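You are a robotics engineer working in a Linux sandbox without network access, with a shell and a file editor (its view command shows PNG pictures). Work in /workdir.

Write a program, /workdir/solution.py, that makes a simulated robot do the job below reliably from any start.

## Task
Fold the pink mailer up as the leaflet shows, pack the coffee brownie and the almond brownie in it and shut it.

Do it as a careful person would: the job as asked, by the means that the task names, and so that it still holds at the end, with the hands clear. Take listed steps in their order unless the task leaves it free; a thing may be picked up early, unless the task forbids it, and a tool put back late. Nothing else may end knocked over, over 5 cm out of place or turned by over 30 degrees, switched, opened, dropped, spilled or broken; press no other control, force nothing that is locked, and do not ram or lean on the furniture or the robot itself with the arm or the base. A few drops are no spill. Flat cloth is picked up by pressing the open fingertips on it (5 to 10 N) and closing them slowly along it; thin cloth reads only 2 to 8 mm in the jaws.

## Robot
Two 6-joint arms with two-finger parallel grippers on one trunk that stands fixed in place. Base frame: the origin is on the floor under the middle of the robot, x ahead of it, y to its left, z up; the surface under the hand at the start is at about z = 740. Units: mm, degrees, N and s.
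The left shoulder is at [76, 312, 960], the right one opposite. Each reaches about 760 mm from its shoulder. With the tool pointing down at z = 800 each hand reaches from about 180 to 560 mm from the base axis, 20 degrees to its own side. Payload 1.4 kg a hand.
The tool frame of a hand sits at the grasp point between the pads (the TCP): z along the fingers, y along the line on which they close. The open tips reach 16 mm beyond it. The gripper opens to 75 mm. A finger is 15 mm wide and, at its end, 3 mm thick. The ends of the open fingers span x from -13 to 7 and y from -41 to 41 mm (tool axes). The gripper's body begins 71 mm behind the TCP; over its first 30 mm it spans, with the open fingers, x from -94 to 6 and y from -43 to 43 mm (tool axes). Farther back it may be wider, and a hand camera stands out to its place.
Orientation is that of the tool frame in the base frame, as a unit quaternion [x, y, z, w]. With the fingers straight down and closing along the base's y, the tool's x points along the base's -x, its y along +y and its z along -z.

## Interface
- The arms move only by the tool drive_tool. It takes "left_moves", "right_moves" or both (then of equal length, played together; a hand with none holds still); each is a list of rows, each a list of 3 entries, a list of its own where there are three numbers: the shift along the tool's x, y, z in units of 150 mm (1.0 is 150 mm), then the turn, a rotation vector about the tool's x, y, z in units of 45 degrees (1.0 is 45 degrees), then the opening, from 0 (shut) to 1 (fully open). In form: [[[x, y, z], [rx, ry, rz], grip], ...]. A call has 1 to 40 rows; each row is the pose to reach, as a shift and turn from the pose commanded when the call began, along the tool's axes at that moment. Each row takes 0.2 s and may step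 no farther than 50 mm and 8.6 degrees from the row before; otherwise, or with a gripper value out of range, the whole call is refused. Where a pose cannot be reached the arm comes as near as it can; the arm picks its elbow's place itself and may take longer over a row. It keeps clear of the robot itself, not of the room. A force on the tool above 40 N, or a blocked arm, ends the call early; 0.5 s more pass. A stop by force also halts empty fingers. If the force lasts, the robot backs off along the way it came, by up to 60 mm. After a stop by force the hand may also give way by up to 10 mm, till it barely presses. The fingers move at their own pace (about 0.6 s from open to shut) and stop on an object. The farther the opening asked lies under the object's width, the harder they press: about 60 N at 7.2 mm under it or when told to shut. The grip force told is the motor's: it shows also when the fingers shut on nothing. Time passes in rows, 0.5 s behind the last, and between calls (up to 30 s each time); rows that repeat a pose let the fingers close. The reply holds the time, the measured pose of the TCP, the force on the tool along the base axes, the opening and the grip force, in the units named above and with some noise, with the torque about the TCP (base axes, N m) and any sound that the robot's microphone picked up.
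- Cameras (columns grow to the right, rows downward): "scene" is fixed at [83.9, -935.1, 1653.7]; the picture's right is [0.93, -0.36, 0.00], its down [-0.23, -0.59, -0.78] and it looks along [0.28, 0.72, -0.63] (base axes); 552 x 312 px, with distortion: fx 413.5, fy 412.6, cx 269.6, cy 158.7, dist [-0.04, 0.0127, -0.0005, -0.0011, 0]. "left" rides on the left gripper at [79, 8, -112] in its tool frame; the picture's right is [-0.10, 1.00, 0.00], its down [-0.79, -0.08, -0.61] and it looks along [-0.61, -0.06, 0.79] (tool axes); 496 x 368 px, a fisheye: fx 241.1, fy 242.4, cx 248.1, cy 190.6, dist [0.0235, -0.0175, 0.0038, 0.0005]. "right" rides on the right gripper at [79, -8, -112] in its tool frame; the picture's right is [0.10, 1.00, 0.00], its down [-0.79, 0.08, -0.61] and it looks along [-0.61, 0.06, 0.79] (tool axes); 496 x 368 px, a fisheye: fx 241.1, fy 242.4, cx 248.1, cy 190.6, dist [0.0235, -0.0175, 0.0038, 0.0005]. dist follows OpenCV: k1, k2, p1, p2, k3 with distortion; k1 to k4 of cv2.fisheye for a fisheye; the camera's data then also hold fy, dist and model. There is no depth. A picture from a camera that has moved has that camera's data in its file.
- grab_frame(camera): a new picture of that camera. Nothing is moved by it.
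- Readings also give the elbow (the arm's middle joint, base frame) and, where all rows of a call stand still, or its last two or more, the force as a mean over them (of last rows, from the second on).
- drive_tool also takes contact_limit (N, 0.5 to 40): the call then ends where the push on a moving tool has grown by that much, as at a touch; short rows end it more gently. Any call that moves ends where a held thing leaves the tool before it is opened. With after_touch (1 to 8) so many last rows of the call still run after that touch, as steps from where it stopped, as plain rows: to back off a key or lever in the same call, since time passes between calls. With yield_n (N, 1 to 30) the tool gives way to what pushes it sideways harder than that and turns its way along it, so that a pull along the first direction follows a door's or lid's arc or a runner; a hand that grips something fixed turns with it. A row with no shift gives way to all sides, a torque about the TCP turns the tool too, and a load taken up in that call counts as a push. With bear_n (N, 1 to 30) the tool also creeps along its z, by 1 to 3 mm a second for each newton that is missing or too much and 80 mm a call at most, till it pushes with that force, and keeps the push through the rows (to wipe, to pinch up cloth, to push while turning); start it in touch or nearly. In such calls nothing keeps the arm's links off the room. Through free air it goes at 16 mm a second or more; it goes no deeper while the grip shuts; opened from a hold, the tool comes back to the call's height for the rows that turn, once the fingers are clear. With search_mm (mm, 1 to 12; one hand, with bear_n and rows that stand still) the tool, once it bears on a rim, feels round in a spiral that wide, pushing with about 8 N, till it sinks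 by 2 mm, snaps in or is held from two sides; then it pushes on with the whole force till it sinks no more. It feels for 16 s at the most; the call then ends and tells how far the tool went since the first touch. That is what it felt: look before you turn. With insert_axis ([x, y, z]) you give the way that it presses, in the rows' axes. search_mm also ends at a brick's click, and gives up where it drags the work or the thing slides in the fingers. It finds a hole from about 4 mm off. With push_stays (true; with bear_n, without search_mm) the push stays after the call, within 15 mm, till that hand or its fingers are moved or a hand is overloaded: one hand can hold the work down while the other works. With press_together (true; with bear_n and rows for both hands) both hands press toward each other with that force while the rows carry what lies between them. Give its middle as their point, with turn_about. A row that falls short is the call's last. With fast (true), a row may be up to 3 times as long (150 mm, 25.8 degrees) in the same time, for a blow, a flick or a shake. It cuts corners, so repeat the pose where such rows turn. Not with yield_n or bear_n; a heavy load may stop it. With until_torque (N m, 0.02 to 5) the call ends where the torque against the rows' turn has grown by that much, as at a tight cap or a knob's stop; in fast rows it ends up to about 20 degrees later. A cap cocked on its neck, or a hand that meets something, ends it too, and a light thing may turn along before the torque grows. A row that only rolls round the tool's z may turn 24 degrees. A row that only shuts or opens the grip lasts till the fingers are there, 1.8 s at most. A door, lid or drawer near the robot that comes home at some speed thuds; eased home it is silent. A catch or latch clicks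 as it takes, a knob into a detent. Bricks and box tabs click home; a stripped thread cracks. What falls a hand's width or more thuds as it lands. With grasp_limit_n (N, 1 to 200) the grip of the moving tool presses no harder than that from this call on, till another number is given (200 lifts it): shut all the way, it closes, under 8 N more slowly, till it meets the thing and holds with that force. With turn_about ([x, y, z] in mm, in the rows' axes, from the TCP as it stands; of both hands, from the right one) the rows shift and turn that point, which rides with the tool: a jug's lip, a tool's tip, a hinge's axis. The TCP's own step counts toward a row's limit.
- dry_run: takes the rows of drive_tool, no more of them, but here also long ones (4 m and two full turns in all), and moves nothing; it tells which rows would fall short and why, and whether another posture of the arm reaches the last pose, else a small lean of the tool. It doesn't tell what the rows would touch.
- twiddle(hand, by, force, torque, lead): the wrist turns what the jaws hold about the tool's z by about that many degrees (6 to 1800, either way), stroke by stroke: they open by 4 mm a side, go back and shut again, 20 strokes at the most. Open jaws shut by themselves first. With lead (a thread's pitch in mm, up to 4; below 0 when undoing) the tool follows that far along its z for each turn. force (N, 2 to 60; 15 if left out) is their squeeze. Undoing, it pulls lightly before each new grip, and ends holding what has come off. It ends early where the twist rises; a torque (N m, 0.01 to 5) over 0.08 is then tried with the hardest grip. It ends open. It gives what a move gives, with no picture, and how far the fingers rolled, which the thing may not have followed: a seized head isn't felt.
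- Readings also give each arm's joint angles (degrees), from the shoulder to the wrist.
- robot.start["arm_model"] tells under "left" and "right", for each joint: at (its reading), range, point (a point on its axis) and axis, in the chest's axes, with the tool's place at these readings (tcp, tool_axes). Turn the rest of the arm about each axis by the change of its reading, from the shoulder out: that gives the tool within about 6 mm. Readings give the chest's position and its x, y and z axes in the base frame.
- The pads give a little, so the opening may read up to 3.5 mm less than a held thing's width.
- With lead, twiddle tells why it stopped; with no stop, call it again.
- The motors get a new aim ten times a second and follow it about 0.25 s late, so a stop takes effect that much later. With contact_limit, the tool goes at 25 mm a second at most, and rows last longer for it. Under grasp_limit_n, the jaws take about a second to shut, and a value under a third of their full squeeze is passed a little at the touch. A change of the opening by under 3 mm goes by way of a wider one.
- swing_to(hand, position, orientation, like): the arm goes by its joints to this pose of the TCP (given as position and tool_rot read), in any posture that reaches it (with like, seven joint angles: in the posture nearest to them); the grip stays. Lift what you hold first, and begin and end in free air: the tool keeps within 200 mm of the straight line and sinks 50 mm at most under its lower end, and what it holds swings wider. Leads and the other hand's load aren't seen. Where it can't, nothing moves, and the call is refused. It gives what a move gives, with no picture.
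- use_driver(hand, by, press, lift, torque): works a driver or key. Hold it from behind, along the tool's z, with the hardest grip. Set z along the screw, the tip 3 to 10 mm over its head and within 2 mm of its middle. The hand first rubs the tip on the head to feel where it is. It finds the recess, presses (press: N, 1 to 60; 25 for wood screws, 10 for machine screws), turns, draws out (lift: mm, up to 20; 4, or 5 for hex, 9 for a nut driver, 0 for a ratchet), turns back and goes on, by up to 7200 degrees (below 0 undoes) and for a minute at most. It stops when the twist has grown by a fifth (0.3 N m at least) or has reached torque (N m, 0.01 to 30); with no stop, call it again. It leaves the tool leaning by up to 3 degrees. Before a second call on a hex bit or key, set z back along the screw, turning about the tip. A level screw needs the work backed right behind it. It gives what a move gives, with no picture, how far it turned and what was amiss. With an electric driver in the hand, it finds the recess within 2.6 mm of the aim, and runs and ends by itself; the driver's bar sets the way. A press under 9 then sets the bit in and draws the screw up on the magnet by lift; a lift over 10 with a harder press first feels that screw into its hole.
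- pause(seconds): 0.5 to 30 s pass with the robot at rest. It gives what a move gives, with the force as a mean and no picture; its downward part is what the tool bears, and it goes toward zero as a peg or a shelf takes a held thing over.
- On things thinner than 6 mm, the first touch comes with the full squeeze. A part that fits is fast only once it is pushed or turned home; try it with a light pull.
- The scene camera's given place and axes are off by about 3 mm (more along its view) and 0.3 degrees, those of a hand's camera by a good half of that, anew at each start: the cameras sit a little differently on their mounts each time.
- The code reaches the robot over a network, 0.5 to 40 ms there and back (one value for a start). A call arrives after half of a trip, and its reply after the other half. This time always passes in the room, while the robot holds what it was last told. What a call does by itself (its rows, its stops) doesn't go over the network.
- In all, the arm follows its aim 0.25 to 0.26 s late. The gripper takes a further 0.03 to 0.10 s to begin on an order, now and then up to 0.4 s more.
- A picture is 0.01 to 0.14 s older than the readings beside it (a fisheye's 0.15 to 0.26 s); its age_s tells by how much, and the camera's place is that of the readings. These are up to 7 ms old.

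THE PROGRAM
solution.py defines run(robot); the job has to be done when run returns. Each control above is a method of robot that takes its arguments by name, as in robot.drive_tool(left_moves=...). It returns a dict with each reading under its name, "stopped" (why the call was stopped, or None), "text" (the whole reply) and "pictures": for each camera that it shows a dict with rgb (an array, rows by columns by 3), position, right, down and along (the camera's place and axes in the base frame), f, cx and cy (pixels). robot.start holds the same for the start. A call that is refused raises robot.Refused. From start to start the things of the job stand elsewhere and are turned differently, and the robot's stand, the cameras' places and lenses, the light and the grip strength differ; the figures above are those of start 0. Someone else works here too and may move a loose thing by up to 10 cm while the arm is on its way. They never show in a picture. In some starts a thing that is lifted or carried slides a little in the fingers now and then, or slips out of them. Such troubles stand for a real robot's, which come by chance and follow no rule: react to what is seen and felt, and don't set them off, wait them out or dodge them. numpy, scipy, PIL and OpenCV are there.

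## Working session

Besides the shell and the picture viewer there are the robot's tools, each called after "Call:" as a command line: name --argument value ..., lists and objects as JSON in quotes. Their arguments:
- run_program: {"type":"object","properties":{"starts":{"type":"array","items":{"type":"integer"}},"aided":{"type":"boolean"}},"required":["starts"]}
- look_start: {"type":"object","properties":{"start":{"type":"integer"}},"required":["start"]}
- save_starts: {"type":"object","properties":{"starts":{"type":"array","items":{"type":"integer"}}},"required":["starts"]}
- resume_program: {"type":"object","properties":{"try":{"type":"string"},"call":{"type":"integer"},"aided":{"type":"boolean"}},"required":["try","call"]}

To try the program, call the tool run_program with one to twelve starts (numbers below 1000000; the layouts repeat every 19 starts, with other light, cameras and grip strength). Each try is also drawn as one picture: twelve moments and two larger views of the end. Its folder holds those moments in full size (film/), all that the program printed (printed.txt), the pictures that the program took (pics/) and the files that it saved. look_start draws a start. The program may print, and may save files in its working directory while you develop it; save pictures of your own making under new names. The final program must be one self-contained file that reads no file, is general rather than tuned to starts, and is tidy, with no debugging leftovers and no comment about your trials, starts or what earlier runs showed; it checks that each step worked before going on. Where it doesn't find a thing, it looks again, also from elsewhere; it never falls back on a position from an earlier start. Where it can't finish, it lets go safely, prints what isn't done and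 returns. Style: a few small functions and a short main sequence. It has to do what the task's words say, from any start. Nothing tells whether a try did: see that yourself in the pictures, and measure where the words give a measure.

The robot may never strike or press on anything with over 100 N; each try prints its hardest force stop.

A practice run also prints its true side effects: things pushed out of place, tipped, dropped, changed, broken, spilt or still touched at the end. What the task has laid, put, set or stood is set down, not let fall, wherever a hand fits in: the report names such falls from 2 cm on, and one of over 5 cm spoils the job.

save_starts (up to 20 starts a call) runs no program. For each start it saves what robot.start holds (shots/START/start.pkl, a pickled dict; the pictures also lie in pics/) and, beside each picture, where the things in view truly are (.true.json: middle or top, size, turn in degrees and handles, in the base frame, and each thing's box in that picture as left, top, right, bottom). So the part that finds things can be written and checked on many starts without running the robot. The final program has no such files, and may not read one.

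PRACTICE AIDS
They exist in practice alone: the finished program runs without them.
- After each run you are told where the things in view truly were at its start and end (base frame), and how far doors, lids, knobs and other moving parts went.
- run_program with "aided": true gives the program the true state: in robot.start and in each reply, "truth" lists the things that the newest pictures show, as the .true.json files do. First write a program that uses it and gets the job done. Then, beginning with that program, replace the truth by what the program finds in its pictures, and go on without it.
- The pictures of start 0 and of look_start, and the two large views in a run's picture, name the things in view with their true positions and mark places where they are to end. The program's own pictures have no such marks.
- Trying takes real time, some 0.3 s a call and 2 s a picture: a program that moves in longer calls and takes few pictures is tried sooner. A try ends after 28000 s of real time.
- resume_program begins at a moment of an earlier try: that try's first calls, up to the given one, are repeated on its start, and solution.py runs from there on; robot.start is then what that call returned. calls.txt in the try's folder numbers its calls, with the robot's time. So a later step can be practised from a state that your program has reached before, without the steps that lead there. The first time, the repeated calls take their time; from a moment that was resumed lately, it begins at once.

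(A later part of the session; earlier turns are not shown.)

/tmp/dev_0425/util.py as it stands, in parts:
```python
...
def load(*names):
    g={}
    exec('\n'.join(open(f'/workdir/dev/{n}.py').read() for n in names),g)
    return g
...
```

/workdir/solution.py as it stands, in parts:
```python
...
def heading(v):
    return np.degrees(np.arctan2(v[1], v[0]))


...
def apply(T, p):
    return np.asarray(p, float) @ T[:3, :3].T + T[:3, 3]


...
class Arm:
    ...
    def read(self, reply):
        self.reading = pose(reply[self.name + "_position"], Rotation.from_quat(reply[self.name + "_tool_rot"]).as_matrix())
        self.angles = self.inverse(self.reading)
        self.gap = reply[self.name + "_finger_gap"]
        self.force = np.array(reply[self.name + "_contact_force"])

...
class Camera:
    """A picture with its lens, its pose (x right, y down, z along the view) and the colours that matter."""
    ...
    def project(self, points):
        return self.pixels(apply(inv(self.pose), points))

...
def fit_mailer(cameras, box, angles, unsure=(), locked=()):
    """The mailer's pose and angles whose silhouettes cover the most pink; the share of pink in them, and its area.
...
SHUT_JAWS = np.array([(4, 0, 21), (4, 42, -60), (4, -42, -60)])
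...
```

```bash
cd /workdir; sed -n 800,1130p solution.py
```

```text
        hands = self.hands
        hands.play(self.path(self.width).to(self.at(roll, -1.5, 1), pace=6).wait(1))
        hands.play(self.path(gap).jaws(gap, 3))
        path = self.path(gap).to(push=[0, 0, 0])
        hands.play(path.by(-path.T[:3, 2] * 45, pace=12).by(Z * 40))


# ---------------------------------------------------------------- looking and sliding

SURVEY = leaning([150, -15, 215], 33)
SHUT_JAWS = np.array([(4, 0, 21), (4, 42, -60), (4, -42, -60)])
GRIPPER = np.array([(x, y * half, z) for x, half, z in ((0, 12, 20), (10, 48, -70), (-98, 48, -55), (0, 45, -230), (-98, 45, -230)) for y in (-1, 1)])
VIEWS = [SURVEY, spot([60, 0, 150]), spot([150, 20, 110], (27, 0), -25), leaning([190, 30, 110], 50, 0, -90),
         spot([40, -50, 110], (0, -31)), spot([-30, 60, 100], (17, -11), -105), spot([90, 100, 110], (6, -6), 10),
         leaning([150, 0, 130], 35, 0, 170), spot([120, -30, 100], (-11, 6), -63)]


def over_mailer(hands, low=(340, -50), high=(435, 50)):
    """A frame at the mailer, square to the robot and within easy reach."""
    return pose([*np.clip(hands.box[:2, 3], low, high), 0]) @ ROBOT


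def park(hands, *arms):
    hands.play(*[Path(arm).swing(leaning([340, 360, 220], 15)).jaws(0, 2) for arm in arms])


def stand_aside(hands, *arms):
    hands.play(*[Path(arm).swing(spot([510, -10, 240], camera=160)).jaws(0, 2) for arm in arms])


def see_table(hands):
    """Finds the flat blank, the leaflet and the brownies."""
    stand_aside(hands, *hands.both)
    for arm in (None, None, *hands.both):
        if arm:
            park(hands, arm)
        camera = hands.look(arm)
        box = find_blank(camera)
        if box is not None:
            hands.box = fit_mailer([camera], box, hands.angles)[0]
            hands.far = find_leaflet(camera, hands.box)
            hands.brownies = {name: find_brownie(camera, name, [450, 0], 620, hands.far) for name in ("almond", "coffee")}
            return
    raise NotDone("the mailer was not found")


def calibrate(hands):
    """Learns the errors of both arms' readings from how their cameras see the flat blank."""
    see_table(hands)
    for _ in range(3):
        box = hands.box
        for arm in hands.both:
            arm.sights, arm.error = [], arm.error * 0
            frame = over_mailer(hands, (340, -30 - 40 * arm.side), (400, 30 - 40 * arm.side))
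            for view in [view for view in VIEWS if Path(arm, frame).room(view) > 2]:
                hands.play(Path(arm, frame).swing(view).wait(1))
                camera = hands.look(arm)
                fit = fit_blank(camera, inv(camera.pose) @ box)
                if fit:
                    arm.calibrate(box @ inv(fit[0]), fit[1])
            hands.play(Path(arm, frame).swing(SURVEY))
            stand_aside(hands, arm)
        see_table(hands)
        moved = apart(box, hands.box)
        if np.linalg.norm(moved * [1, 1, 0, 0, 0, 3]) < 5 and min(len(arm.sights) for arm in hands.both) >= 3:
            return
    raise NotDone("the hands' cameras did not get a steady view of the blank")


def survey(hands, arms):
    """Pictures of the mailer from these arms, with the hands blanked out."""
    with suppress(Bumped):
        hands.play(*[Path(arm, over_mailer(hands)).swing(SURVEY).jaws(0, 3) for arm in arms])
    cameras = [hands.look(arm) for arm in arms]
    for arm, camera in zip(arms, cameras):
        for points in [apply(arm.place, SHUT_JAWS)] + [apply(other.place, GRIPPER) for other in hands.both if other not in arms]:
            cv2.fillConvexPoly(camera.card, cv2.convexHull(np.int32(camera.project(points))), 0)
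    return cameras


def locate(hands, expected=None):
    """Looks at the mailer from both sides and measures its pose and its angles, above all those that should have changed."""
    angles, unsure = {**hands.angles, **(expected or {})}, [name for name, angle in (expected or {}).items() if angle > 0]
    for least in (0.93, 0.9, 0.85):
        frame, cameras = over_mailer(hands), survey(hands, hands.both)
        found = [fit_mailer(cameras, hands.box, angles, unsure, hands.locked)]
        if found[0][2] < least:
            bent = [name for name in LARGE if angles[name] > 10]
            found += [fit_mailer(cameras, hands.box @ pose([u, v, 0], turn(Z * yaw)), angles, bent, hands.locked)
                      for u, v in ((0, 0), (70, 0), (-35, 60), (-35, -60)) for yaw in (-40, 0, 40)]
        hands.box, hands.angles, fit, _ = max(found, key=lambda result: result[3])
        if fit > least and np.linalg.norm(apart(frame, over_mailer(hands))[:2]) < 60:
            return
        angles, unsure = hands.angles, [name for name in LARGE if fit < least]
    raise NotDone("the mailer was lost from sight")


def glance(hands, arm):
    """Measures the mailer's pose anew with one hand's camera, and by the side wall that is in the other hand's jaws."""
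    box, _, fit, _ = fit_mailer(survey(hands, [arm]), hands.box, hands.angles, locked=hands.locked)
    box = box if fit > 0.9 else hands.box
    held = apply(inv(box) @ hands.other(arm).place, TIP)
    hands.box = box @ pose(X * (held[0] + 95.3 * arm.side))


def reaching(arm, p):
    """A fingertip on a point of the base frame: the hand leans outward, away from the trunk, and far off towards its shoulder."""
    home = (arm.base[:2, 3] - p[:2])[::-1] * [-arm.side, 1]
    far = np.interp(np.linalg.norm(home), (420, 710), (0, 1))
    lean = unit(home) * 52 * far + [18 * (1 - far), np.clip((300 - p[0]) / 4, 0, 20)]
    return spot(apply(inv(ROBOT), p) * [arm.side, 1, 1], lean, 0)


def slide(hands, trails, force):
    """Presses a fingertip on the first point of each arm's trail and draws what is under it along, pulling harder while it lags."""
    def ends(step):
        return [step(Path(arm), reaching(arm, trail[0])) for arm, trail in trails.items()]

    hands.place(*ends(lambda path, T: path.jaws(0).swing(pose([20, 0, 90]) @ T).to(pose(Z * 25) @ T).to(pose(Z * 8) @ T, pace=9)), within=3)
    hands.play(*ends(lambda path, T: path.to(T, pace=1.5).to(push=-Z * force).wait(1)))
    count, more = len(next(iter(trails.values()))), dict.fromkeys(trails, 0)
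    for first in range(1, count + 12, 4):
        paths = [Path(arm) for arm in trails]
        for path in paths:
            for i in np.unique(np.minimum(range(first, first + 4), count - 1)):
                before, T = (reaching(path.arm, p) for p in trails[path.arm][i - 1:i + 1])
                step = (T - before)[:3, 3]
                path.to(T, push=more[path.arm] + force * (0.5 * step / (np.linalg.norm(step) + 0.2) - Z))
        hands.play(*[path.wait(1) for path in paths])
        for path in paths:
            more[path.arm] += 0.6 * (path.arm.felt() - path.arm.push) @ path.frame[:3, :3] * [1, 1, 0]
        if first + 4 >= count and all(arm.lag @ unit(trail[-1] - trail[0] + 0.01) < 3 for arm, trail in trails.items()):
            break
    paths = [Path(arm) for arm in trails]
    hands.play(*[path.to(path.local(path.arm.place), push=-Z * force).to(push=[0, 0, 0]).by([20, 0, 90]) for path in paths])


def far_end(hands, box):
    """The least x of the leaning leaflet's foot that leaves room for the mailer at this pose."""
    return (np.vstack(shape(box, hands.angles)) - Z * TABLE).dot([1, 0, -0.5]).max()


def off_station(hands):
    """The shift in x and y and the turn that lead to the mailer's station."""
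    return apart(hands.box, lying(hands.station[0], 0, hands.station[1]))[[0, 1, 5]]


def at_station(hands, slack):
    return (abs(off_station(hands)) < slack * np.array([10, 20, 4.5])).all()


def stroke(hands, gain):
    """The mailer's poses along one stroke towards its station, which aims beyond by this gain and keeps clear of the leaflet."""
    box, miss = hands.box, off_station(hands)
    x, y = miss[:2] + np.clip((gain - 1) * miss[:2], (-15, -25), (15, 25))
    x, yaw = max(miss[0], -20) if abs(miss[2]) > 62 else x, np.clip(gain * miss[2], -62, 62)
    goal = lying(box[0, 3] + x, box[1, 3] + y, heading(box[:, 0]) + yaw)
    poses = [between(box, goal, share) for share in np.linspace(0, 1, int((np.hypot(x, y) + 2 * abs(yaw)) / 9) + 3)]
    limit = max(hands.far - 8, far_end(hands, box))
    return [pose(-X * max(0, far_end(hands, T) - limit)) @ T for T in poses]


def bring(hands):
    """Slides and turns the mailer to its station straight ahead; the fingertips slip, and each stroke allows for the slip of the last."""
    gain = 1.35
    for slack in [1.4] + [1] * 8 + [1.2, 1.2, 1.4, 1.4, 1.6, 1.8, 2]:
        if at_station(hands, slack):
            return
        box, poses = hands.box, stroke(hands, gain)
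        asked = apart(box, poses[-1])
        across = box[:3, :3].T @ turn(-asked[3:] / 2) @ Y * (128 if hands.angles["back"] > 30 else 112)
        try:
            slide(hands, {arm: [apply(T, Z * CARD - across * arm.side) for T in poses] for arm in hands.both}, 8.5)
            hands.box = between(box, poses[-1], 0.9 / gain)
        except Bumped:
            withdraw(hands)
        locate(hands)
        weighted = asked * [1, 1, 0, 0, 0, 4]
        gain = np.clip(0.9 * (weighted @ asked) / max(weighted @ apart(box, hands.box), 1), 1, 2.2)
    raise NotDone("the mailer could not be slid into place")


# ---------------------------------------------------------------- folding

def spring(angle, rest, stiffness):
    """The torque that a crease takes at this angle when it last came to rest at that one."""
    return stiffness * np.clip(angle - rest, 0, 0.44 * angle + 6)


def table(x, *rows):
    """Interpolates rows of numbers by their first column."""
    first, *others = np.transpose(rows)
    return [np.interp(x, first, column) for column in others]


def loosen_side(hands, arm):
    span = Span(hands, arm, (INNER, -14), -X, -90, 62, 15)
    span.lift(45)
    span.drop(22)


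def loosen_back(hands, arm):
    span = Span(hands, arm, (118, 63), -Y, 0, 58)
    span.lift(58)
    span.drop(22, 64)


def loosen_front(hands, arm):
    span = Span(hands, arm, (60, -END), Y, 0, 60, 22)
    span.lift(41, 3)
    span.drop(22)


def push_back(hands, arm, top, holder):
    """Sweeps the back wall up to this angle from the side."""
    def at(angle):
        r, u, lean = table(angle, (4, 80, 100, 60), (8, 75, 90, 62), (20, 68, 86, 70), (32, 60, 82, 75), (60, 50, 78, 76),
                           (100, 52, 74, 72), (120, 54, 72, 60), (140, 54, 70, 52))
        return leaning([u, END + r * cos(angle), r * sin(angle)], lean, -5, -90)

    def add(path, angle, rest, more=0):
        force = more + (spring(angle, rest, 4.4) + 30 * cos(angle) * (angle > rest)) / 55
        path.to(at(angle), push=(Z * cos(angle) - Y * sin(angle)) * force, pace=8)

    rest = hands.angles["back"]
    first = max(4, rest - 16)
    entry = pose(X * 90) @ at(first)
    hands.place(hands.path(arm, CORNER).jaws(0).swing(pose([20, 0, 70]) @ entry).to(entry, pace=15))
    hold(hands, hands.other(arm), *holder)
    path = hands.path(arm, CORNER).to(at(first), pace=12)
    for angle in np.linspace(first, top, 12):
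        add(path, angle, rest + 5)
    add(path, top, rest + 5, 5 * (top > 120))
    hands.play(path.wait(3))
    path, rest = hands.path(arm, CORNER), 0.56 * top - 3
    for angle in np.linspace(top, rest - 18, 7):
        add(path, angle, rest)
    hands.play(path.to(push=[0, 0, 0]).by(X * 110, pace=15).by([20, 0, 70]))
    hands.play(lift_off(hands, hands.other(arm), 60))


def start_back(hands, arm):
    push_back(hands, arm, 88, ((15, -28), 25, -5, 52))


def finish_back(hands, arm):
    push_back(hands, arm, 140, ((52, -98), 45, -12, 42, 15))


def at_front(angle):
    """The pose of the near fingertip on the outside of the front wall."""
    r, tilt, lean = table(angle, (0, 59, 22, 12), (16, 54, 25, 12), (30, 52, 27, 12), (50, 50, 26, 17), (70, 48, 18, 22),
                          (90, 48, 10, 27), (115, 49, 8, 32), (140, 50, 8, 32))
    return spot([68, -END - r * cos(angle), r * sin(angle)], (lean, -tilt), 0)


def push_front(hands, arm):
    """Gets the near finger's pad under the front wall's edge and sweeps the wall up."""
    def add(path, angle, rest, more=0):
        path.to(at_front(angle), push=(Z * cos(angle) + Y * sin(angle)) * (more + spring(angle, rest, 4.4) / 55), pace=8)

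    tip, first = CHISEL, max(4, hands.angles["front"] - 22)
    entry = pose(-Y * 16) @ at_front(first)
    hands.place(hands.path(arm, tip).jaws(40).swing(pose([0, 30, 100]) @ entry).to(pose(Z * 40) @ entry).to(pose(Z * 16) @ entry, pace=12), within=3)
    hands.place(hands.path(arm, tip).to(entry, pace=4))
    hold(hands, hands.other(arm), (12, 28), 40, 0, 24)
    path = hands.path(arm, tip)
    for angle in np.linspace(first, 140, 12):
        add(path, angle, hands.angles["front"], *table(angle, (4, 0), (16, 1.3), (45, 1.8), (70, 0.6), (90, 0)))
    add(path, 140, hands.angles["front"], 5)
    hands.play(path.wait(3))
    path, short = hands.path(arm, tip), np.linalg.norm(arm.lag) > 22
    for angle in np.linspace(140, 66, 6):
        add(path, angle, 76)
    hands.play(path.by(Z * 40, pace=15).by([60, 0, 50]))
    hands.play(lift_off(hands, hands.other(arm), 80))
    if short:
        raise Bumped("the front wall did not go all the way")


def fold_ear(hands, arm, wall):
    """Bends the ear of the front or back wall well past square."""
    end, ear, upright = ENDS[wall], (wall + " ear", 1), hands.angles[wall] > 86
    reach, high, rest = (37, 38, 75) if upright else (44, 20, 0)
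    keys = ([(0, -35, 42), (60, -5, 42), (160, 0, 42)] if wall == "front" else
            [(30, -10, 54), (90, -42, 52), (160, -68, 46)] if upright else [(30, -3, 42), (90, -40, 42), (160, -68, 42)])

    def add(path, angle, rest):
        panel = folded(ear, {wall: hands.angles[wall], ear: angle})
        yaw, lean = table(angle, *keys)
        return path.to(leaning(np.maximum(apply(panel, [EAR + reach, end * (END + high), -5]), [0, -200, 8]), lean, yaw, -90),
                       push=panel[:3, 2] * spring(angle, rest, 1.44) / (reach + 2), pace=10)

    sweep = np.linspace(0.7 * rest - 32, 160, 10)
    first = add(hands.path(arm), sweep[0], rest).T
    hands.place(hands.path(arm).jaws(0).swing(pose([70, 0, 60]) @ first).to(pose([45, 0, 10]) @ first), within=3)
    path = hands.path(arm).to(first, pace=12)
    for angle in sweep:
        add(path, angle, rest)
    hands.play(path.wait(2))
    if np.linalg.norm(arm.lag) > 25:
        raise Bumped("the fingertip missed the ear")
    path = hands.path(arm)
    for angle in range(140, 59, -20):
        add(path, angle, 82)
    hands.play(path.by([60, 0, 30], pace=20))


def fold_ears(hands, arm):
    hold(hands, hands.other(arm), (140, -12), 15, 0, 55)
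    fold_ear(hands, arm, "back")
    fold_ear(hands, arm, "front")
    hands.play(lift_off(hands, hands.other(arm), 90))


def sideways(p, lean, pitch=20):
    """A pose with the jaws closing across a side wall, pitched away from the lid."""
    return pose(p, turn(Y * lean) @ turn(X * pitch) @ leaning(p, 0, -90)[:3, :3])


def square_walls(hands, arm):
    """Stands the front and back walls upright by bearing on their ears; the other hand keeps them so."""
    def path(wall):
        return hands.path(arms[wall], SLOPE + Y * (31 if wall == "back" else 10))

    def at(wall, share):
        ear, first = (wall + " ear", 1), hands.angles[wall]
        panel = folded(ear, {wall: first + share * (94 - first), ear: np.clip(hands.angles[ear[0], arms[wall].side], 70, 98)})
        return leaning(apply(panel, [EAR + 30, ENDS[wall] * 121.4, 0]), 42, 0, 180)

    holder = hands.other(arm)
```

```bash
cd /workdir; sed -n 1130,1400p solution.py
```

```text
    holder = hands.other(arm)
    arms = {"front": arm, "back": holder}
    hands.place(*[path(wall).jaws(62 * (wall == "back")).swing(pose([50, -20, 60]) @ at(wall, 0)).to(pose(Z * 20) @ at(wall, 0), pace=15)
                  for wall in arms], within=2.5)
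    hands.play(*[path(wall).to(at(wall, 0), pace=4).to(push=-Z * 6).wait(1) for wall in arms])
    paths = {"front": path("front"), "back": path("back").wait(3)}
    for wall in arms:
        for share in np.linspace(0, 1, 8)[1:]:
            paths[wall].to(at(wall, share), push=[0, -1.5 * ENDS[wall], -6 - 5 * share], pace=7)
    hands.play(*[path.wait(2) for path in paths.values()])
    hands.play(hands.path(holder, SLOPE).to(push=-Z * 20).wait(2))
    hands.play(lift_off(hands, arm, 30).by([70, 0, 20]), hands.path(holder, SLOPE).wait(4).jaws(48, 3))


def lean_lid(hands, arm):
    """Tips the lid back as far as it stays by itself, so that a rising side clears the wing."""
    def at(angle):
        return leaning(apply(folded("lid", {"back": 90, "lid": angle}), [55, LID - 25, 2]), 50, -60, -90)

    path = hands.path(arm).jaws(0).swing(pose([110, -30, -20]) @ at(16)).to(at(16))
    hands.play(path.to(at(0), pace=10).to(at(-17), push=Y * 0.8, pace=7).wait(2))
    hands.play(hands.path(arm).to(at(4), push=[0, 0, 0], pace=12).by([130, -20, 0]))


ROLL = ((7, 18, 24, 0, 62, 20, 0.4, -0.8), (20, 27, 24, 0, 68, 22, 0.7, -1), (35, 43, 27, 14, 75, 27, 0.9, -0.6),
        (48, 55, 31, 56, 76, 32, 0.9, 0), (66, 76, 30, 56, 72, 37, 1.6, 0.4), (76, 90, 30, 50, 58, 46, 2, 1),
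        (84, 104, 30, 45, 44, 50, 2.4, 1.6), (89, 120, 30, 39, 31, 50, 2.6, 2.4), (90, 136, 32, 32, 22, 49, 2.6, 2.5),
        (90, 152, 36, 24, 14, 48, 2.4, 2.5), (90, 168, 40, 17, 6, 48, 2, 2.5))


def roll_side(hands, arm):
    """Scoops a side up by its inner wall and pinches it over the ears. False if it caught on the way up.

    The other hand holds lightly at first, so that the ears can ride up on the outer wall.
    """
    def add(path, outer, bend, reach, gap, lean, pitch, inward, down):
        angles = {("outer", 1): outer, ("rim", 1): bend / 2, ("inner", 1): bend / 2}
        touch = apply(folded(("inner", 1), angles), [INNER + reach, 24, -2])
        return path.jaws(gap).to(sideways(touch, lean, pitch) @ pose(-Y * gap / 2), push=[-inward, 0, -down], pace=16)

    def follow(path, keys):
        return reduce(lambda path, key: add(path, *key), keys, path)

    hands.place(hands.path(arm, PAD).jaws(0).swing(sideways([270, 24, 80], 60)).to(sideways([255, 24, 30], 60)), within=3)
    hands.place(hands.path(arm, PAD).to(sideways([245, 24, 6], 60), pace=6))
    path, holder = follow(hands.path(arm, PAD).to(sideways([216, 24, 6], 60), pace=10), ROLL[:5]), onward(hands, hands.other(arm))
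    firm = holder.push
    holder.to(push=-Z * 9).wait(len(path.rows) - len(holder.rows) - 2).to(push=firm)
    hands.play(add(path, *ROLL[5]).wait(1), holder, grasp_limit_n=35)
    if (arm.felt() @ path.frame[:3, :3])[0] < -7:
        hands.play(follow(hands.path(arm, PAD), ROLL[4::-1]).to(push=[0, 0, 0]).by(X * 70, pace=15).by(Z * 60))
        return False
    hands.play(follow(hands.path(arm, PAD), ROLL[6:]).wait(1))
    return True


def on_rim(lean=0):
    """The pose of the gripper's heel on the rim of a side that stands between its jaws."""
    return sideways([95.5, -42, 66], lean, 48)


def press_rim(hands, arm, gap, force, lean=0):
    """The jaws hold a side together while the gripper's body bears on its rim."""
    path = hands.path(arm, HEEL).to(on_rim(lean), push=-Z * min(force, 14), pace=8)
    hands.play(path.jaws(gap, 2).to(push=-Z * force).wait(3))


def take_side(hands, arm, force):
    """Holds the box by a side that is home."""
    above = pose(Z * 70) @ on_rim()
    hands.place(hands.path(arm, HEEL).jaws(36).swing(pose([10, 0, 40]) @ above).to(above), within=2.5)
    hands.play(hands.path(arm, HEEL).by(-Z * 64, pace=10).by(-Z * 6, pace=3).jaws(12, 3), grasp_limit_n=35)
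    press_rim(hands, arm, 8, force)


def lock_side(hands, arm, holder):
    """Presses a rolled side home, with the jaws firm and light by turns, till its tabs are heard to click."""
    with suppress(Bumped):
        hands.play(hands.path(arm, HEEL).jaws(16).to(on_rim(), push=-Z * 10, pace=8).wait(3))
    with suppress(Bumped):
        press_rim(hands, arm, 7, 14)
    if "click" not in hands.heard and (arm.lag[2] < -22 or arm.lag[2] > -1 and arm.gap < 8.5):
        raise Bumped("the side is not between the jaws")
    if holder:
        with suppress(Bumped):
            press_rim(hands, arm, 10.2, 25, -2)
        hands.play(hands.path(holder, SLOPE).to(push=[0, 0, 0], rows=10).by(Z * 14, pace=3).by([50, 0, 50]))
    for lean, force in ((-3, 27), (-6, 28), (-3, 29), (-6, 30), (0, 28), (-4, 29.5), (-9, 30)) * 3:
        with suppress(Bumped):
            press_rim(hands, arm, 7, 14, lean)
            if "click" in hands.heard:
                return
            press_rim(hands, arm, 10.2, force, lean)
    raise Bumped("the side's tabs did not click")


def let_go(hands, *arms):
    hands.play(*[hands.path(arm, HEEL).jaws(34, 3).to(push=[0, 0, 0]).by([0, -20, 90], pace=20) for arm in arms])


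def carry_back(hands):
    """Takes a box that has strayed by a side that is home, and moves it to its station."""
    for slack in (1.6, 1.6, 2):
        if at_station(hands, slack):
            return
        arm = max((arm for arm in hands.both if ("outer", arm.side) in hands.locked), key=lambda arm: hands.path(arm, HEEL).room(on_rim()))
        try:
            take_side(hands, arm, 3)
            hands.box = lying(hands.station[0], 0, hands.station[1])
            hands.play(hands.path(arm, HEEL).to(on_rim(), pace=5).wait(2))
            let_go(hands, arm)
        except Bumped:
            withdraw(hands)
        locate(hands)


# ---------------------------------------------------------------- the brownies

LEAN = 12


def viewing(arm, p):
    """A pose from which the hand's camera looks down on a point of the table."""
    target = apply(inv(ROBOT), [p[0], p[1], TABLE]) * [arm.side, 1, 1]
    out = target - [300, 60, 0]
    eye = target + unit(out) * (np.clip(np.linalg.norm(out) - 110, 170, 320) - np.linalg.norm(out)) + Z * 340
    R = turn(np.cross(Z, unit(out)) * 13) @ facing(target - eye, -out)
    return pose(eye - R @ [80, 0, -134], R)


def look_at(hands, place):
    arm = hands.nearest(place)
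    if hands.other(arm).place[1, 3] * arm.side < 280:
        park(hands, hands.other(arm))
    with suppress(Bumped):
        hands.play(Path(arm).swing(viewing(arm, place)).jaws(0, 3))
    return hands.look(arm)


def find(hands, name):
    """Looks for a brownie where it was last seen, then all over the table."""
    last, side = hands.brownies[name], -1 if name == "almond" else 1
    places = [] if last is None else [last[:2, 3]]
    for place in places + [(x, y * side) for y in (350, 20, -350) for x in (480, 300, 620)]:
        hands.brownies[name] = find_brownie(look_at(hands, place), name, place, 260, hands.far)
        if hands.brownies[name] is not None:
            return hands.brownies[name]
    raise NotDone(f"the {name} brownie was not found")


def grasps(arm, brownie, leans):
    """The best way to take a brownie across its width with one of these leans: its frame and the lean. None if out of reach."""
    def mark(frame, lean):
        path = Path(arm, frame, PAD)
        tools = [path.frame @ T @ path.tool for T in (leaning([0, 0, 9], lean), above(lean))]
        trunk = min(max(x - 210, z - 905) for T in tools for x, _, z in apply(T, [(80, 0, -118), (-80, 0, -85), (-44, 0, -170)]))
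        return min(*map(arm.room, tools), trunk, 12) - abs(lean) / 8

    best = max(((brownie @ pose(R=turn(Z * flip)), lean) for flip in (0, 180) for lean in leans), key=lambda way: mark(*way))
    return best if mark(*best) > -abs(best[1]) / 8 else None


def above(lean):
    return leaning([0, 0, 34], lean) @ pose(-Z * 55)


def pick(hands, arm, name, leans):
    """Takes a brownie, after a last look from close above, and lifts it a little. Gives the hand's lean, or None."""
    for _ in range(3):
        brownie = hands.brownies[name]
        way = grasps(arm, brownie, leans)
        if way is None:
            return None
        hands.place(Path(arm, way[0], PAD).jaws(75).swing(above(way[1])).wait(1), within=3)
        found = find_brownie(hands.look(arm), name, brownie[:, 3], 130, hands.far)
        if found is None:
            return None
        hands.brownies[name] = found
        if np.linalg.norm(apart(brownie, found)[:2]) < 15 and abs(found[:, 0] @ brownie[:, 0]) > cos(12):
            break
    frame, lean = found @ pose(R=turn(Z * 180 * (found[:, 0] @ way[0][:, 0] < 0))), way[1]
    hands.place(Path(arm, frame, PAD).to(leaning([0, 0, 30], lean), pace=15), within=2.5)
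    hands.play(Path(arm, frame, PAD).to(leaning([0, 0, 9], lean), pace=5).wait(1).jaws(0, 9), grasp_limit_n=20)
    hands.play(Path(arm, frame, PAD).by(Z * 16, pace=8, push=Z * 1.2).wait(1))
    if 16 < arm.gap < 46:
        return lean
    withdraw(hands)
    return None


def set_down(hands, arm, frame, down):
    hands.play(Path(arm, frame, PAD).to(down, push=-Z * 2, pace=4).wait(2))
    hands.play(Path(arm, frame, PAD).jaws(46, 4).to(push=[0, 0, 0]).to(down @ pose(-Z * 25), pace=8).to(down @ pose(-Z * 95), pace=18))


def rake(hands, arm, name):
    """Hooks a fingertip behind a brownie that is too far off to be taken, and draws it towards the shoulder."""
    brownie = hands.brownies[name]
    away = unit((brownie - arm.base)[:3, 3] * [1, 1, 0])
    behind = brownie[:3, 3] + away * (16 + 1 / (abs(away @ brownie[:3, :2]) / [52, 20]).max()) + Z * 7
    slide(hands, {arm: behind - np.arange(0, 140, 9)[:, None] * away}, 3)
    hands.brownies[name] = pose(-away * 120) @ brownie


def clear_away(hands, name, leans=(0, 15, -15, 30, -30, 45)):
    """Sees to it that a brownie lies out of the way of the folding, and within easy reach."""
    for _ in range(6):
        brownie = find(hands, name)
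        arm = hands.nearest(brownie[:, 3] - hands.box[:, 3])
        clear = max(400, 25 - (apply(hands.box, OUTLINE)[:, 1] * arm.side).min())
        if (apply(brownie, np.pad(WRAPPER, ((0, 0), (0, 1))))[:, 1] * -arm.side).min() > clear and grasps(arm, brownie, [LEAN]):
            return
        others = [T[:2, 3] for key, T in hands.brownies.items() if key != name and T is not None]
        goal = next(p for p in (np.array([x, -arm.side * (clear + 45)]) for x in (385, 520, 250)) if all(np.linalg.norm(p - q) > 120 for q in others))
        try:
            if grasps(arm, brownie, leans) is None:
                rake(hands, arm, name)
            elif (lean := pick(hands, arm, name, leans)) is not None:
                down = leaning([abs(goal[1]), goal[0], 8], lean, -90)
                hands.place(Path(arm, ROBOT, PAD).swing(pose(Z * 17) @ down), within=4)
                set_down(hands, arm, ROBOT, down)
                hands.brownies[name] = lying(*goal, 0)
        except Bumped:
            withdraw(hands)
    raise NotDone(f"the {name} brownie could not be moved out of the way")


def pack(hands, name, v, tilt):
    """Lays a brownie lengthwise in the box, so far behind its middle; the hand tilts away from the wall."""
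    down = hinge([0, v, 14], X * -tilt) @ leaning([0, v, 14], LEAN)
    for _ in range(5):
        brownie = find(hands, name)
        arm = hands.nearest(brownie[:, 3] - hands.box[:, 3])
        try:
            if grasps(arm, brownie, [LEAN]) is None:
                clear_away(hands, name)
            elif pick(hands, arm, name, [LEAN]) is not None:
                hands.play(hands.path(arm, PAD).swing(pose([230, -20 - v, 14]) @ down).to(pose([175, -20 - v, 80]) @ down, pace=22))
                hands.place(hands.path(arm, PAD).to(pose([17, -9, 80]) @ down, pace=25), within=2.5)
                hands.play(hands.path(arm, PAD).to(pose([5, -8, 22]) @ down, pace=12).to(pose([2, -4, 8]) @ down, pace=5))
                set_down(hands, arm, hands.box, down)
        except Bumped:
            withdraw(hands)
        locate(hands)
        if shows_packed(look_at(hands, hands.box[:2, 3]), hands.box, name):
            return
    raise NotDone(f"the {name} brownie is not in the box")


# ---------------------------------------------------------------- the lid

LOWERED, PROPPED, SQUEEZED = 131, 134, 152


def slant_of(hands):
    """How far the lid has come over from lying flat on the table; 180 is shut."""
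    return hands.angles["back"] + hands.angles["lid"]


def on_lid(hands, panel, slant, bend=0):
    """The pose of a wing or the tuck when the lid stands at this slant."""
    back = np.interp(slant, (85, 120), (85, 90))
    return folded(panel, {"back": back, "lid": slant - back, panel: bend})


def at_wing(hands, bend, slant, out=0):
    """The pose of the jaws astride a wing, or so far drawn back from it."""
    along = [-cos(48), -sin(48), 0]
    return on_lid(hands, ("wing", 1), slant, bend) @ pose([WING + 22, 190, 0], facing(along, -Y)) @ pose(-Z * out)
```

```bash
cd /workdir/dev; ls -t | head -40; cat util.py | head -50; grep -n "def report" -A25 *.py | head -60; ls ../runs/057_start69/pics | tail -12; ls ../runs/057_start69
```

```text
p9z_main.py
p9_lid.py
t62.py
t26.py
p2_arm.py
a_52.py
t61.py
t60.py
a_51.py
a_50.py
p8_pack.py
p5_see.py
p6z_look.py
p7_fold.py
p6_moves.py
ed19.py
a_55.py
e27.py
t37.py
t36.py
chain.py
t35.py
t34.py
t33.py
t32.py
final.py
all_s.py
harness.py
ed18.py
ed17.py
t31.py
ed16.py
t30.py
t29.py
t28.py
ed15.py
ed14.py
t27.py
ed13.py
ed12.py
import sys,json,pickle,glob,os
sys.path.insert(0,'/workdir/dev')
import numpy as np, cv2
np.set_printoptions(precision=1,suppress=True,linewidth=200)
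def load(*names):
    g={}
    exec('\n'.join(open(f'/workdir/dev/{n}.py').read() for n in names),g)
    return g
def picture(path):
    d=json.load(open(path[:-4]+'.json')); d['rgb']=cv2.imread(path)[:,:,::-1].copy(); return d
def truth(s):
    T={}
    for c in ['scene','right','left']:
        for t in json.load(open(f'/workdir/shots/{s}/pics/000_{c}.true.json'))['things']: T[t['name']]=t
    return T
def start(s): return pickle.load(open(f'/workdir/shots/{s}/start.pkl','rb'))
from mont import mont
harness.py:58:def report(hands, tag, cam=None):
harness.py-59-    spy = hands.robot
harness.py-60-    if cam and PICS: hands.look()
harness.py-61-    B = inv(hands.box)
harness.py-62-    log(f'#{spy.n} {tag}:', angles(spy) if cam else '', *[f'| {a.name[0]} tip{ints(apply(B @ a.place, a.point))} off{ints(B[:3, :3] @ (apply(a.place, a.point) - apply(a.aim, a.point)))} F{ints(B[:3, :3] @ a.felt())} g{a.gap:.0f}' for a in hands.both if a.place[2, 3] < 930 and moved(a)])
harness.py-63-def moved(a):
harness.py-64-    old = getattr(a, 'reported', None); now = np.r_[a.place[:3, 3], a.gap, a.push]
harness.py-65-    if old is None or abs(now - old).max() > 1.5: a.reported = now; return True
harness.py-66-def ints(v): return '(' + ','.join(str(int(round(x))) for x in v) + ')'
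harness.py-67-def true_state(spy, since):
harness.py-68-    T = {k: v for k, v in spy.truth.items() if spy.when[k] >= since}; Q, A = [], []
harness.py-69-    for n, p, a in [('front wall', -1j * END, -1), ('back wall', 1j * END, 1), ('right outer wall', SIDE, -1j), ('left outer wall', -SIDE, 1j)]:
harness.py-70-        if n in T: Q.append((complex(*T[n]['pivot'][:2]), p)); A.append(complex(*T[n]['axis'][:2]) / a)
harness.py-71-    if 'pink mailer' in T: Q.append((complex(*T['pink mailer']['centre'][:2]), 0)); A.append(np.exp(1j * np.radians(T['pink mailer']['yaw'])))
harness.py-72-    if not Q: return None, {}
harness.py-73-    r = np.mean(A); r /= abs(r); c = np.mean([q - r * p for q, p in Q])
harness.py-74-    return lying(c.real, c.imag, np.degrees(np.angle(r))), {n: T[l]['now'] for n, l in LONG.items() if l in T}
harness.py-75-plain_fit = fit_mailer
harness.py-76-def fit_mailer(cameras, box, angles_, unsure=(), locked=()):
harness.py-77-    t0 = time.process_time(); out = plain_fit(cameras, box, angles_, unsure, locked); spy = SPY; t0 = time.process_time() - t0
harness.py-78-    B, A = true_state(spy, cameras[0].n)
harness.py-79-    if B is not None and not cameras[0].fisheye: spy.hands.seen_off = out[0] @ inv(B)
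harness.py-80-    off = getattr(spy.hands, 'off', np.eye(4))
harness.py-81-    spy.fits.append(dict(ns=[c.n for c in cameras], box=box, angles=dict(angles_), unsure=list(unsure), locked=set(locked), out=(out[0], dict(out[1]), *out[2:]), true=(B, A), off=off))
harness.py-82-    if B is not None and cameras[0].fisheye: B = off @ B
harness.py-83-    if NOTES: log('   .', notes())
--
loc.py:8:    def report(hands,tag,cam=None):
loc.py-9-        sim.snap(tag)
loc.py-10-        if quiet: return
loc.py-11-        hands.robot.note(dict(truth=sim.truth())); B=inv(hands.box)
loc.py-12-        print(f'{tag}:',short(sim.angles()),*[f'| {a.name[0]} off{(B[:3,:3]@(apply(a.place,a.point)-apply(a.aim,a.point))).round().astype(int)} g{a.gap:.0f}' for a in hands.both if a.place[2,3]<860 and a.push[2]>-17],'||',' '.join(w for w in sim.said().split() if not(w[1]=='_' and '>floor' in w)))
loc.py-13-    G['report']=report; G['checkpoint']=lambda *a: None
loc.py-14-    if park: hands.place(*[G['Path'](a).jaws(0).swing(G['spot']([330,380,170])) for a in hands.both],within=9)
loc.py-15-    return G,hands
loc.py-16-import multiprocessing as mp
loc.py-17-def short(A,least=3):
loc.py-18-    return ' '.join(f'{tag(n).replace("_ear","E").replace("front","F").replace("back","B")}={A[n]:.0f}' for n in HINGES if abs(A[n])>least)
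loc.py-19-def limits(G,hands,sim):
loc.py-20-    """watches commanded rows for joint limits, the trunk and the other arm"""
loc.py-21-    worst=sim.worst=dict(limit=99,told=999,trunk=999); row=G['Arm'].row
loc.py-22-    def watched(a,q,*r):
loc.py-23-        T=row(a,q,*r); a.told=a.inverse(T); a.k=getattr(a,'k',0)+1
loc.py-24-        worst['limit']=min(worst['limit'],(q-LOW).min(),(HIGH-q).min(),q[2]-21)
loc.py-25-        if a.k%3==0:
loc.py-26-            A=a.balls(a.told,a.grip*75)[7:]; worst['trunk']=min(worst['trunk'],(np.linalg.norm(np.maximum(0,abs(A[:,:3]-[10,0,820])-[150,445,35]),axis=1)-A[:,3]).min())
loc.py-27-        a.trail=getattr(a,'trail',[])+[(a.told,a.grip)]
loc.py-28-        return T
loc.py-29-    G['Arm'].row=watched; play=G['Hands'].play
loc.py-30-    def played(h,*p,**o):
loc.py-31-        for a in h.both: a.trail=[(getattr(a,'told',a.q),a.grip)]
loc.py-32-        r=play(h,*p,**o); n=max(len(a.trail) for a in h.both)
loc.py-33-        for i in list(range(1,n,2))+[n-1]: worst['told']=min(worst['told'],G['clearance'](*[a.balls(a.trail[min(i,len(a.trail)-1)][0],a.trail[min(i,len(a.trail)-1)][1]*75) for a in h.both]))
--
t26.py:4:def report(hands,tag,cam=None):
t26.py-5-    A=sim.angles(); tip=apply(folded('tuck',A),[0,301,0])
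t26.py-6-    if tag.startswith('lid pressed'): sim.note+=f'P{tag[12:]}:{-hands.right.lag[2]:.0f} '
t26.py-7-    if tag.startswith(('tuck folded','unpropped')): sim.note=getattr(sim,'note','')+f"{tag[:4]}:s{A['back']+A['lid']:.0f},b{A['tuck']:.0f} "
t26.py-8-'''
t26.py-9-def full(a):
697_left.json
697_left.png
699_right.json
699_right.png
702_left.json
702_left.png
704_right.json
704_right.png
718_left.json
718_left.png
720_right.json
720_right.png
calls.txt
ck_begin_back.pkl
ck_calibrate.pkl
ck_clear_table.pkl
ck_pack_both.pkl
ck_raise_back.pkl
ck_raise_front.pkl
ck_raise_sides.pkl
ck_shut_lid.pkl
ck_turn_ears.pkl
film
film.png
fits.pkl
log.txt
pics
printed.txt
shots.pkl
solution.py
```

```bash
cd /workdir/dev; grep -n "shots" harness.py | head; grep -ln "shots.pkl" *.py; cat t26.py | head -50; python3 - <<'E'
import pickle
s=pickle.load(open('/workdir/runs/057_start69/shots.pkl','rb')); print(type(s),len(s)); k=list(s)[-1]; v=s[k] if isinstance(s,dict) else k; print(k if isinstance(s,dict) else '', type(v), list(v) if isinstance(v,dict) else [type(x) for x in v])
E
nproc
```

```text
16:        s.robot, s.start, s.Refused, s.n, s.truth, s.shots, s.hands, s.t, s.fits, s.when = robot, robot.start, robot.Refused, n, {}, [], None, 0, [], {}
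31:                s.shots.append(dict(n=s.n, cam=k['camera'], pic=p, truth=dict(s.fresh), tools={a.name: (a.place, a.gap) for a in s.hands.both}, box=s.hands.box, at=where()))
34:    def dump(s): pickle.dump(s.shots, open('shots.pkl', 'wb')); pickle.dump(s.fits, open('fits.pkl', 'wb'))
43:    camera = plain_look(self, arm); self.robot.shots[-1]['pose'] = camera.pose; camera.n = self.robot.n
a_50.py
a_51.py
a_52.py
a_grip.py
balls.py
fits.py
harness.py
mkset.py
pics.py
t21.py
t34.py
t6.py
t7.py
from t24 import *
import t23
WATCH='''
def report(hands,tag,cam=None):
    A=sim.angles(); tip=apply(folded('tuck',A),[0,301,0])
    if tag.startswith('lid pressed'): sim.note+=f'P{tag[12:]}:{-hands.right.lag[2]:.0f} '
    if tag.startswith(('tuck folded','unpropped')): sim.note=getattr(sim,'note','')+f"{tag[:4]}:s{A['back']+A['lid']:.0f},b{A['tuck']:.0f} "
'''
def full(a):
    seed,err,code=a; sim,G,hands=world(seed,(460,0,-92),t23.OPEN,1.0,t23.PRE+code); exec(WATCH,G)
    try: G['begin_lid'](hands,err); G['close_lid'](hands,hands.right,G.get('PROP',(83,-35))); sim.note=getattr(sim,'note','')+str(G['press_lid'](hands,hands.right))+' '
    except G['NotDone'] as e: sim.note='NOTDONE '+str(e)
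    return f'{seed} {err} '+sim.note+brief(summary(sim))
def fulls(cases,code=''):
    with mp.Pool(2) as p:
        for l in p.imap(full,[(s,e,code) for s,e in cases]): print(l[:230],flush=True)
if __name__=='__main__': fulls([(0,[0,0,0]),(1,[0,0,5]),(2,[0,0,-5]),(3,[0,5,2]),(4,[0,-5,4]),(5,[0,0,8]),(6,[4,5,-3]),(7,[-4,-5,-3])])
<class 'list'> 99
 <class 'dict'> ['n', 'cam', 'pic', 'truth', 'tools', 'box', 'at', 'pose']
2
```

```bash
cd /workdir/dev; cat t62.py | head -40; sed -n 1,57p harness.py | cut -c1-220
```

```text
"""saves states after close_lid; then tries press_lid from them"""
from t24 import *
import t23,sys
def make(a):
    seed,err=a; sim,G,hands=world(seed,(460,0,-92),t23.OPEN,1.0,t23.PRE); tags=[]
    G['report']=lambda h,tag,cam=None: tags.append(tag[:10]+(f":{-h.right.lag[2]:.0f}" if tag.startswith(('pressed','steered')) else ''))
    try: G['begin_lid'](hands,err); G['close_lid'](hands,hands.right,(83,-35))
    except G['NotDone'] as e: tags.append('NOTDONE'); G['withdraw'](hands)
    hands.play(*[G['Path'](a,G['over_mailer'](hands)).jaws(0).swing(G['SURVEY']) for a in hands.both]); G['locate'](hands)
    state={k:v for k,v in vars(hands).items() if k not in('robot','left','right','both','reply')}
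    pickle.dump((sim.save(),state,[vars(a) for a in hands.both]),open(f'/tmp/lid_{seed}.pkl','wb')); return f'{seed} {tags[-4:]} '+summary(sim)
def one(a):
    seed,shift,code=a; sim,G,hands=restore(seed,code); hands.box=hands.box@pose(shift); out=[]
    def rep(h,tag,cam=None):
        A=sim.angles(); out.append(f"{tag[12:]}:z{-h.right.lag[2]:.0f},s{A['back']+A['lid']:.0f}")
    G['report']=rep
    try: out.append(str(G['press_lid'](hands,hands.right)))
    except G['NotDone'] as e: out.append('NOTDONE')
    return f'{seed} {shift} '+' '.join(out)+' '+brief(summary(sim))
def presses(cases,code=''):
    with mp.Pool(2) as p:
        for l in p.imap(one,[(s,sh,code) for s,sh in cases]): print(l[:200],flush=True)
if __name__=='__main__':
    with mp.Pool(2) as p:
        for l in p.imap(make,[(0,[0,0,0]),(2,[0,0,-5]),(3,[0,5,2]),(4,[0,-5,4])]): print(brief(l)[:250],flush=True)
    presses([(s,[0,0,0]) for s in (0,2,3,4)])
# ---- development harness
import pickle, time, base64, sys, os, traceback
np.set_printoptions(precision=1, suppress=True, linewidth=200)
LOGF = None
PICS = False       # report() takes a scene picture
SUPERVISE = False  # a wrong measure is replaced by the truth
def log(*a):
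    global LOGF
    if LOGF is None: LOGF = open('log.txt', 'w')
    print(*a, file=LOGF, flush=True)
NOTES = []
def note(*a): NOTES.append(' '.join(map(str, a)))
def notes(): s = '; '.join(NOTES); NOTES.clear(); return s
class Spy:
    def __init__(s, robot, n=0):
        s.robot, s.start, s.Refused, s.n, s.truth, s.shots, s.hands, s.t, s.fits, s.when = robot, robot.start, robot.Refused, n, {}, [], None, 0, [], {}
        s.note(robot.start)
    def note(s, r, picture=True):
        if picture:
            s.fresh = {t['name'].replace('pink mailer ', ''): t for t in r.get('truth') or []}
            s.truth.update(s.fresh); s.when.update(dict.fromkeys(s.fresh, s.n))
        s.t = r.get('t', s.t)
    def __getattr__(s, name):
        def call(**k):
            r = getattr(s.robot, name)(**k); s.n += 1; s.note(r, name == 'grab_frame')
            if r.get('stopped'): log(f'  #{s.n} STOPPED', r['stopped'][:110], '@', where())
            extra = [l for l in r['text'].split('\n') if l and not l.startswith(('left_', 'right_', 'chest', 't:', 'left joints', 'right joints', 'taken', 'stops so far', 'stopped in'))]
            if extra and name != 'dry_run': log(f'  #{s.n} t={s.t}', extra, '@', where())
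            if name == 'grab_frame':
                p = r['pictures'][k['camera']]; arm = getattr(s.hands, k['camera'], None)
                s.shots.append(dict(n=s.n, cam=k['camera'], pic=p, truth=dict(s.fresh), tools={a.name: (a.place, a.gap) for a in s.hands.both}, box=s.hands.box, at=where()))
            return r
        return call
    def dump(s): pickle.dump(s.shots, open('shots.pkl', 'wb')); pickle.dump(s.fits, open('fits.pkl', 'wb'))
def where():
    f, out = sys._getframe(2), []
    while f and f.f_code.co_name not in ('experiment', 'run'):
        if f.f_code.co_name not in ('send', 'play', 'place', 'look', '<lambda>', 'report', 'call', 'spied'): out.append(f'{f.f_code.co_name}:{f.f_lineno - f.f_code.co_firstlineno}')
        f = f.f_back
    return '<'.join(out[:3])
plain_look = Hands.look
def spied_look(self, arm=None):
    camera = plain_look(self, arm); self.robot.shots[-1]['pose'] = camera.pose; camera.n = self.robot.n
    return camera
spied_look.__code__ = spied_look.__code__.replace(co_name='look')
Hands.look = spied_look
LONG = {'front': 'front wall', 'back': 'back wall', 'lid': 'lid', 'tuck': 'tuck flap', **{(k, s): w + ' ' + n for s, w in ((1, 'right'), (-1, 'left')) for k, n in {'front ear': 'front ear', 'back ear': 'back ear', 'wing'
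SHORT = {n: {'front': 'F', 'back': 'B', 'lid': 'Lid', 'tuck': 'Tk'}.get(n) or 'LR'[n[1] > 0] + {'front ear': 'fe', 'back ear': 'be', 'wing': 'w', 'outer': 'o', 'rim': 'r', 'inner': 'i'}[n[0]] for n in LONG}
def angles(spy):
    m = spy.fresh.get('pink mailer')
    now = {SHORT[n]: round(spy.fresh[l]['now']) for n, l in LONG.items() if 'now' in spy.fresh.get(l, {})}
    if m: now['box'] = '%d,%d,%d,%d' % (*m['centre'][:2], m['yaw'], m['tilt'])
    for b in ('almond', 'coffee'):
        t = spy.fresh.get(b + ' brownie')
        if t: now[b[:3]] = '%d,%d,%d,%d' % (*np.round(np.array(t['centre']) / 2) * 2, t['yaw'])
    old = vars(spy).setdefault('told', {}); new = {k: v for k, v in now.items() if (v != old.get(k) if isinstance(v, str) else abs(v - old.get(k, 0)) > 1)}; old.update(new)
    return ' '.join(f'{k}={v}' for k, v in new.items())
```

```bash
cd /workdir/dev; cat > t63.py <<'E'
from util import *
import multiprocessing as mp
G={}; exec(open('/workdir/solution.py').read(),G); globals().update({k:v for k,v in G.items() if k[0]!='_'})
def one(d):
    S=pickle.load(open(d+'/shots.pkl','rb')); F=pickle.load(open(d+'/fits.pkl','rb'))
    f=next((f for f in F if 'tuck' in f['unsure'] and f['angles']['lid']==90),None)
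    if not f: return d
    cams=[]
    for n in f['ns']:
        s=next(s for s in S if s['n']==n); c=Camera(s['pic']); c.pose=s['pose']; cams.append(c)
        cv2.fillConvexPoly(c.card, cv2.convexHull(np.int32(c.project(apply(s['tools'][s['cam']][0],SHUT_JAWS)))),0)
    out=[d[-11:]+' from (%.0f,%.0f,%.0f)'%(*f['box'][:2,3],heading(f['box'][:,0]))]
    for g in ({}, {'lid':25,'tuck':60,('wing',1):50,('wing',-1):50}):
        b,a,fit,area=fit_mailer(cams,f['box'],{**f['angles'],**g},f['unsure'],f['locked'])
        out.append('(%.0f,%.0f,%.0f) B%.0f L%.0f T%.0f W%.0f,%.0f fit%.2f a%.0f'%(*b[:2,3],heading(b[:,0]),a['back'],a['lid'],a['tuck'],a['wing',1],a['wing',-1],fit,area))
    return ' | '.join(out)
if __name__=='__main__':
    with mp.Pool(2) as p:
        for l in p.imap(one,[f'/workdir/runs/057_start{s}' for s in (69,72,82,86,80,71,78,84)]+['/workdir/runs/056_start50','/workdir/runs/056_start51']): print(l,flush=True)
E
timeout 100 python3 t63.py
```

```text
057_start69 from (450,-16,-93) | (386,-32,-90) B88 L90 T88 W89,89 fit0.92 a9106 | (385,-32,-91) B87 L19 T50 W50,50 fit0.89 a9856
057_start72 from (461,-21,-93) | (407,-29,-94) B88 L90 T88 W89,89 fit0.95 a9666 | (406,-29,-94) B87 L21 T42 W49,50 fit0.93 a10551
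057_start82 from (448,-13,-93) | (410,-36,-81) B87 L26 T59 W89,89 fit0.90 a10026 | (410,-36,-81) B88 L25 T61 W50,50 fit0.92 a10060
057_start86 from (456,0,-91) | (414,-28,-81) B87 L23 T68 W89,89 fit0.94 a11783 | (412,-29,-80) B86 L26 T67 W50,50 fit0.91 a11631
057_start80 from (449,0,-94) | (455,-6,-93) B86 L70 T92 W89,89 fit0.97 a12646 | (456,-8,-94) B86 L48 T46 W50,50 fit0.83 a12615
057_start71 from (447,2,-94) | (444,-1,-95) B86 L89 T88 W89,89 fit0.95 a11572 | (445,-2,-95) B87 L98 T66 W76,76 fit0.95 a11535
057_start78 from (454,-16,-95) | (450,-16,-98) B86 L90 T88 W89,89 fit0.96 a11910 | (450,-16,-98) B86 L98 T74 W74,77 fit0.96 a11908
057_start84 from (458,-1,-91) | (456,-7,-93) B83 L40 T27 W88,89 fit0.94 a12249 | (456,-7,-93) B84 L38 T34 W80,50 fit0.94 a12194
056_start50 from (462,-1,-92) | (434,-14,-95) B88 L88 T4 W89,89 fit0.91 a14880 | (433,-12,-96) B87 L88 T10 W64,62 fit0.91 a14946
056_start51 from (451,-12,-95) | (443,-13,-98) B88 L90 T88 W89,89 fit0.93 a11274 | (444,-13,-98) B89 L98 T73 W78,79 fit0.93 a11296
```

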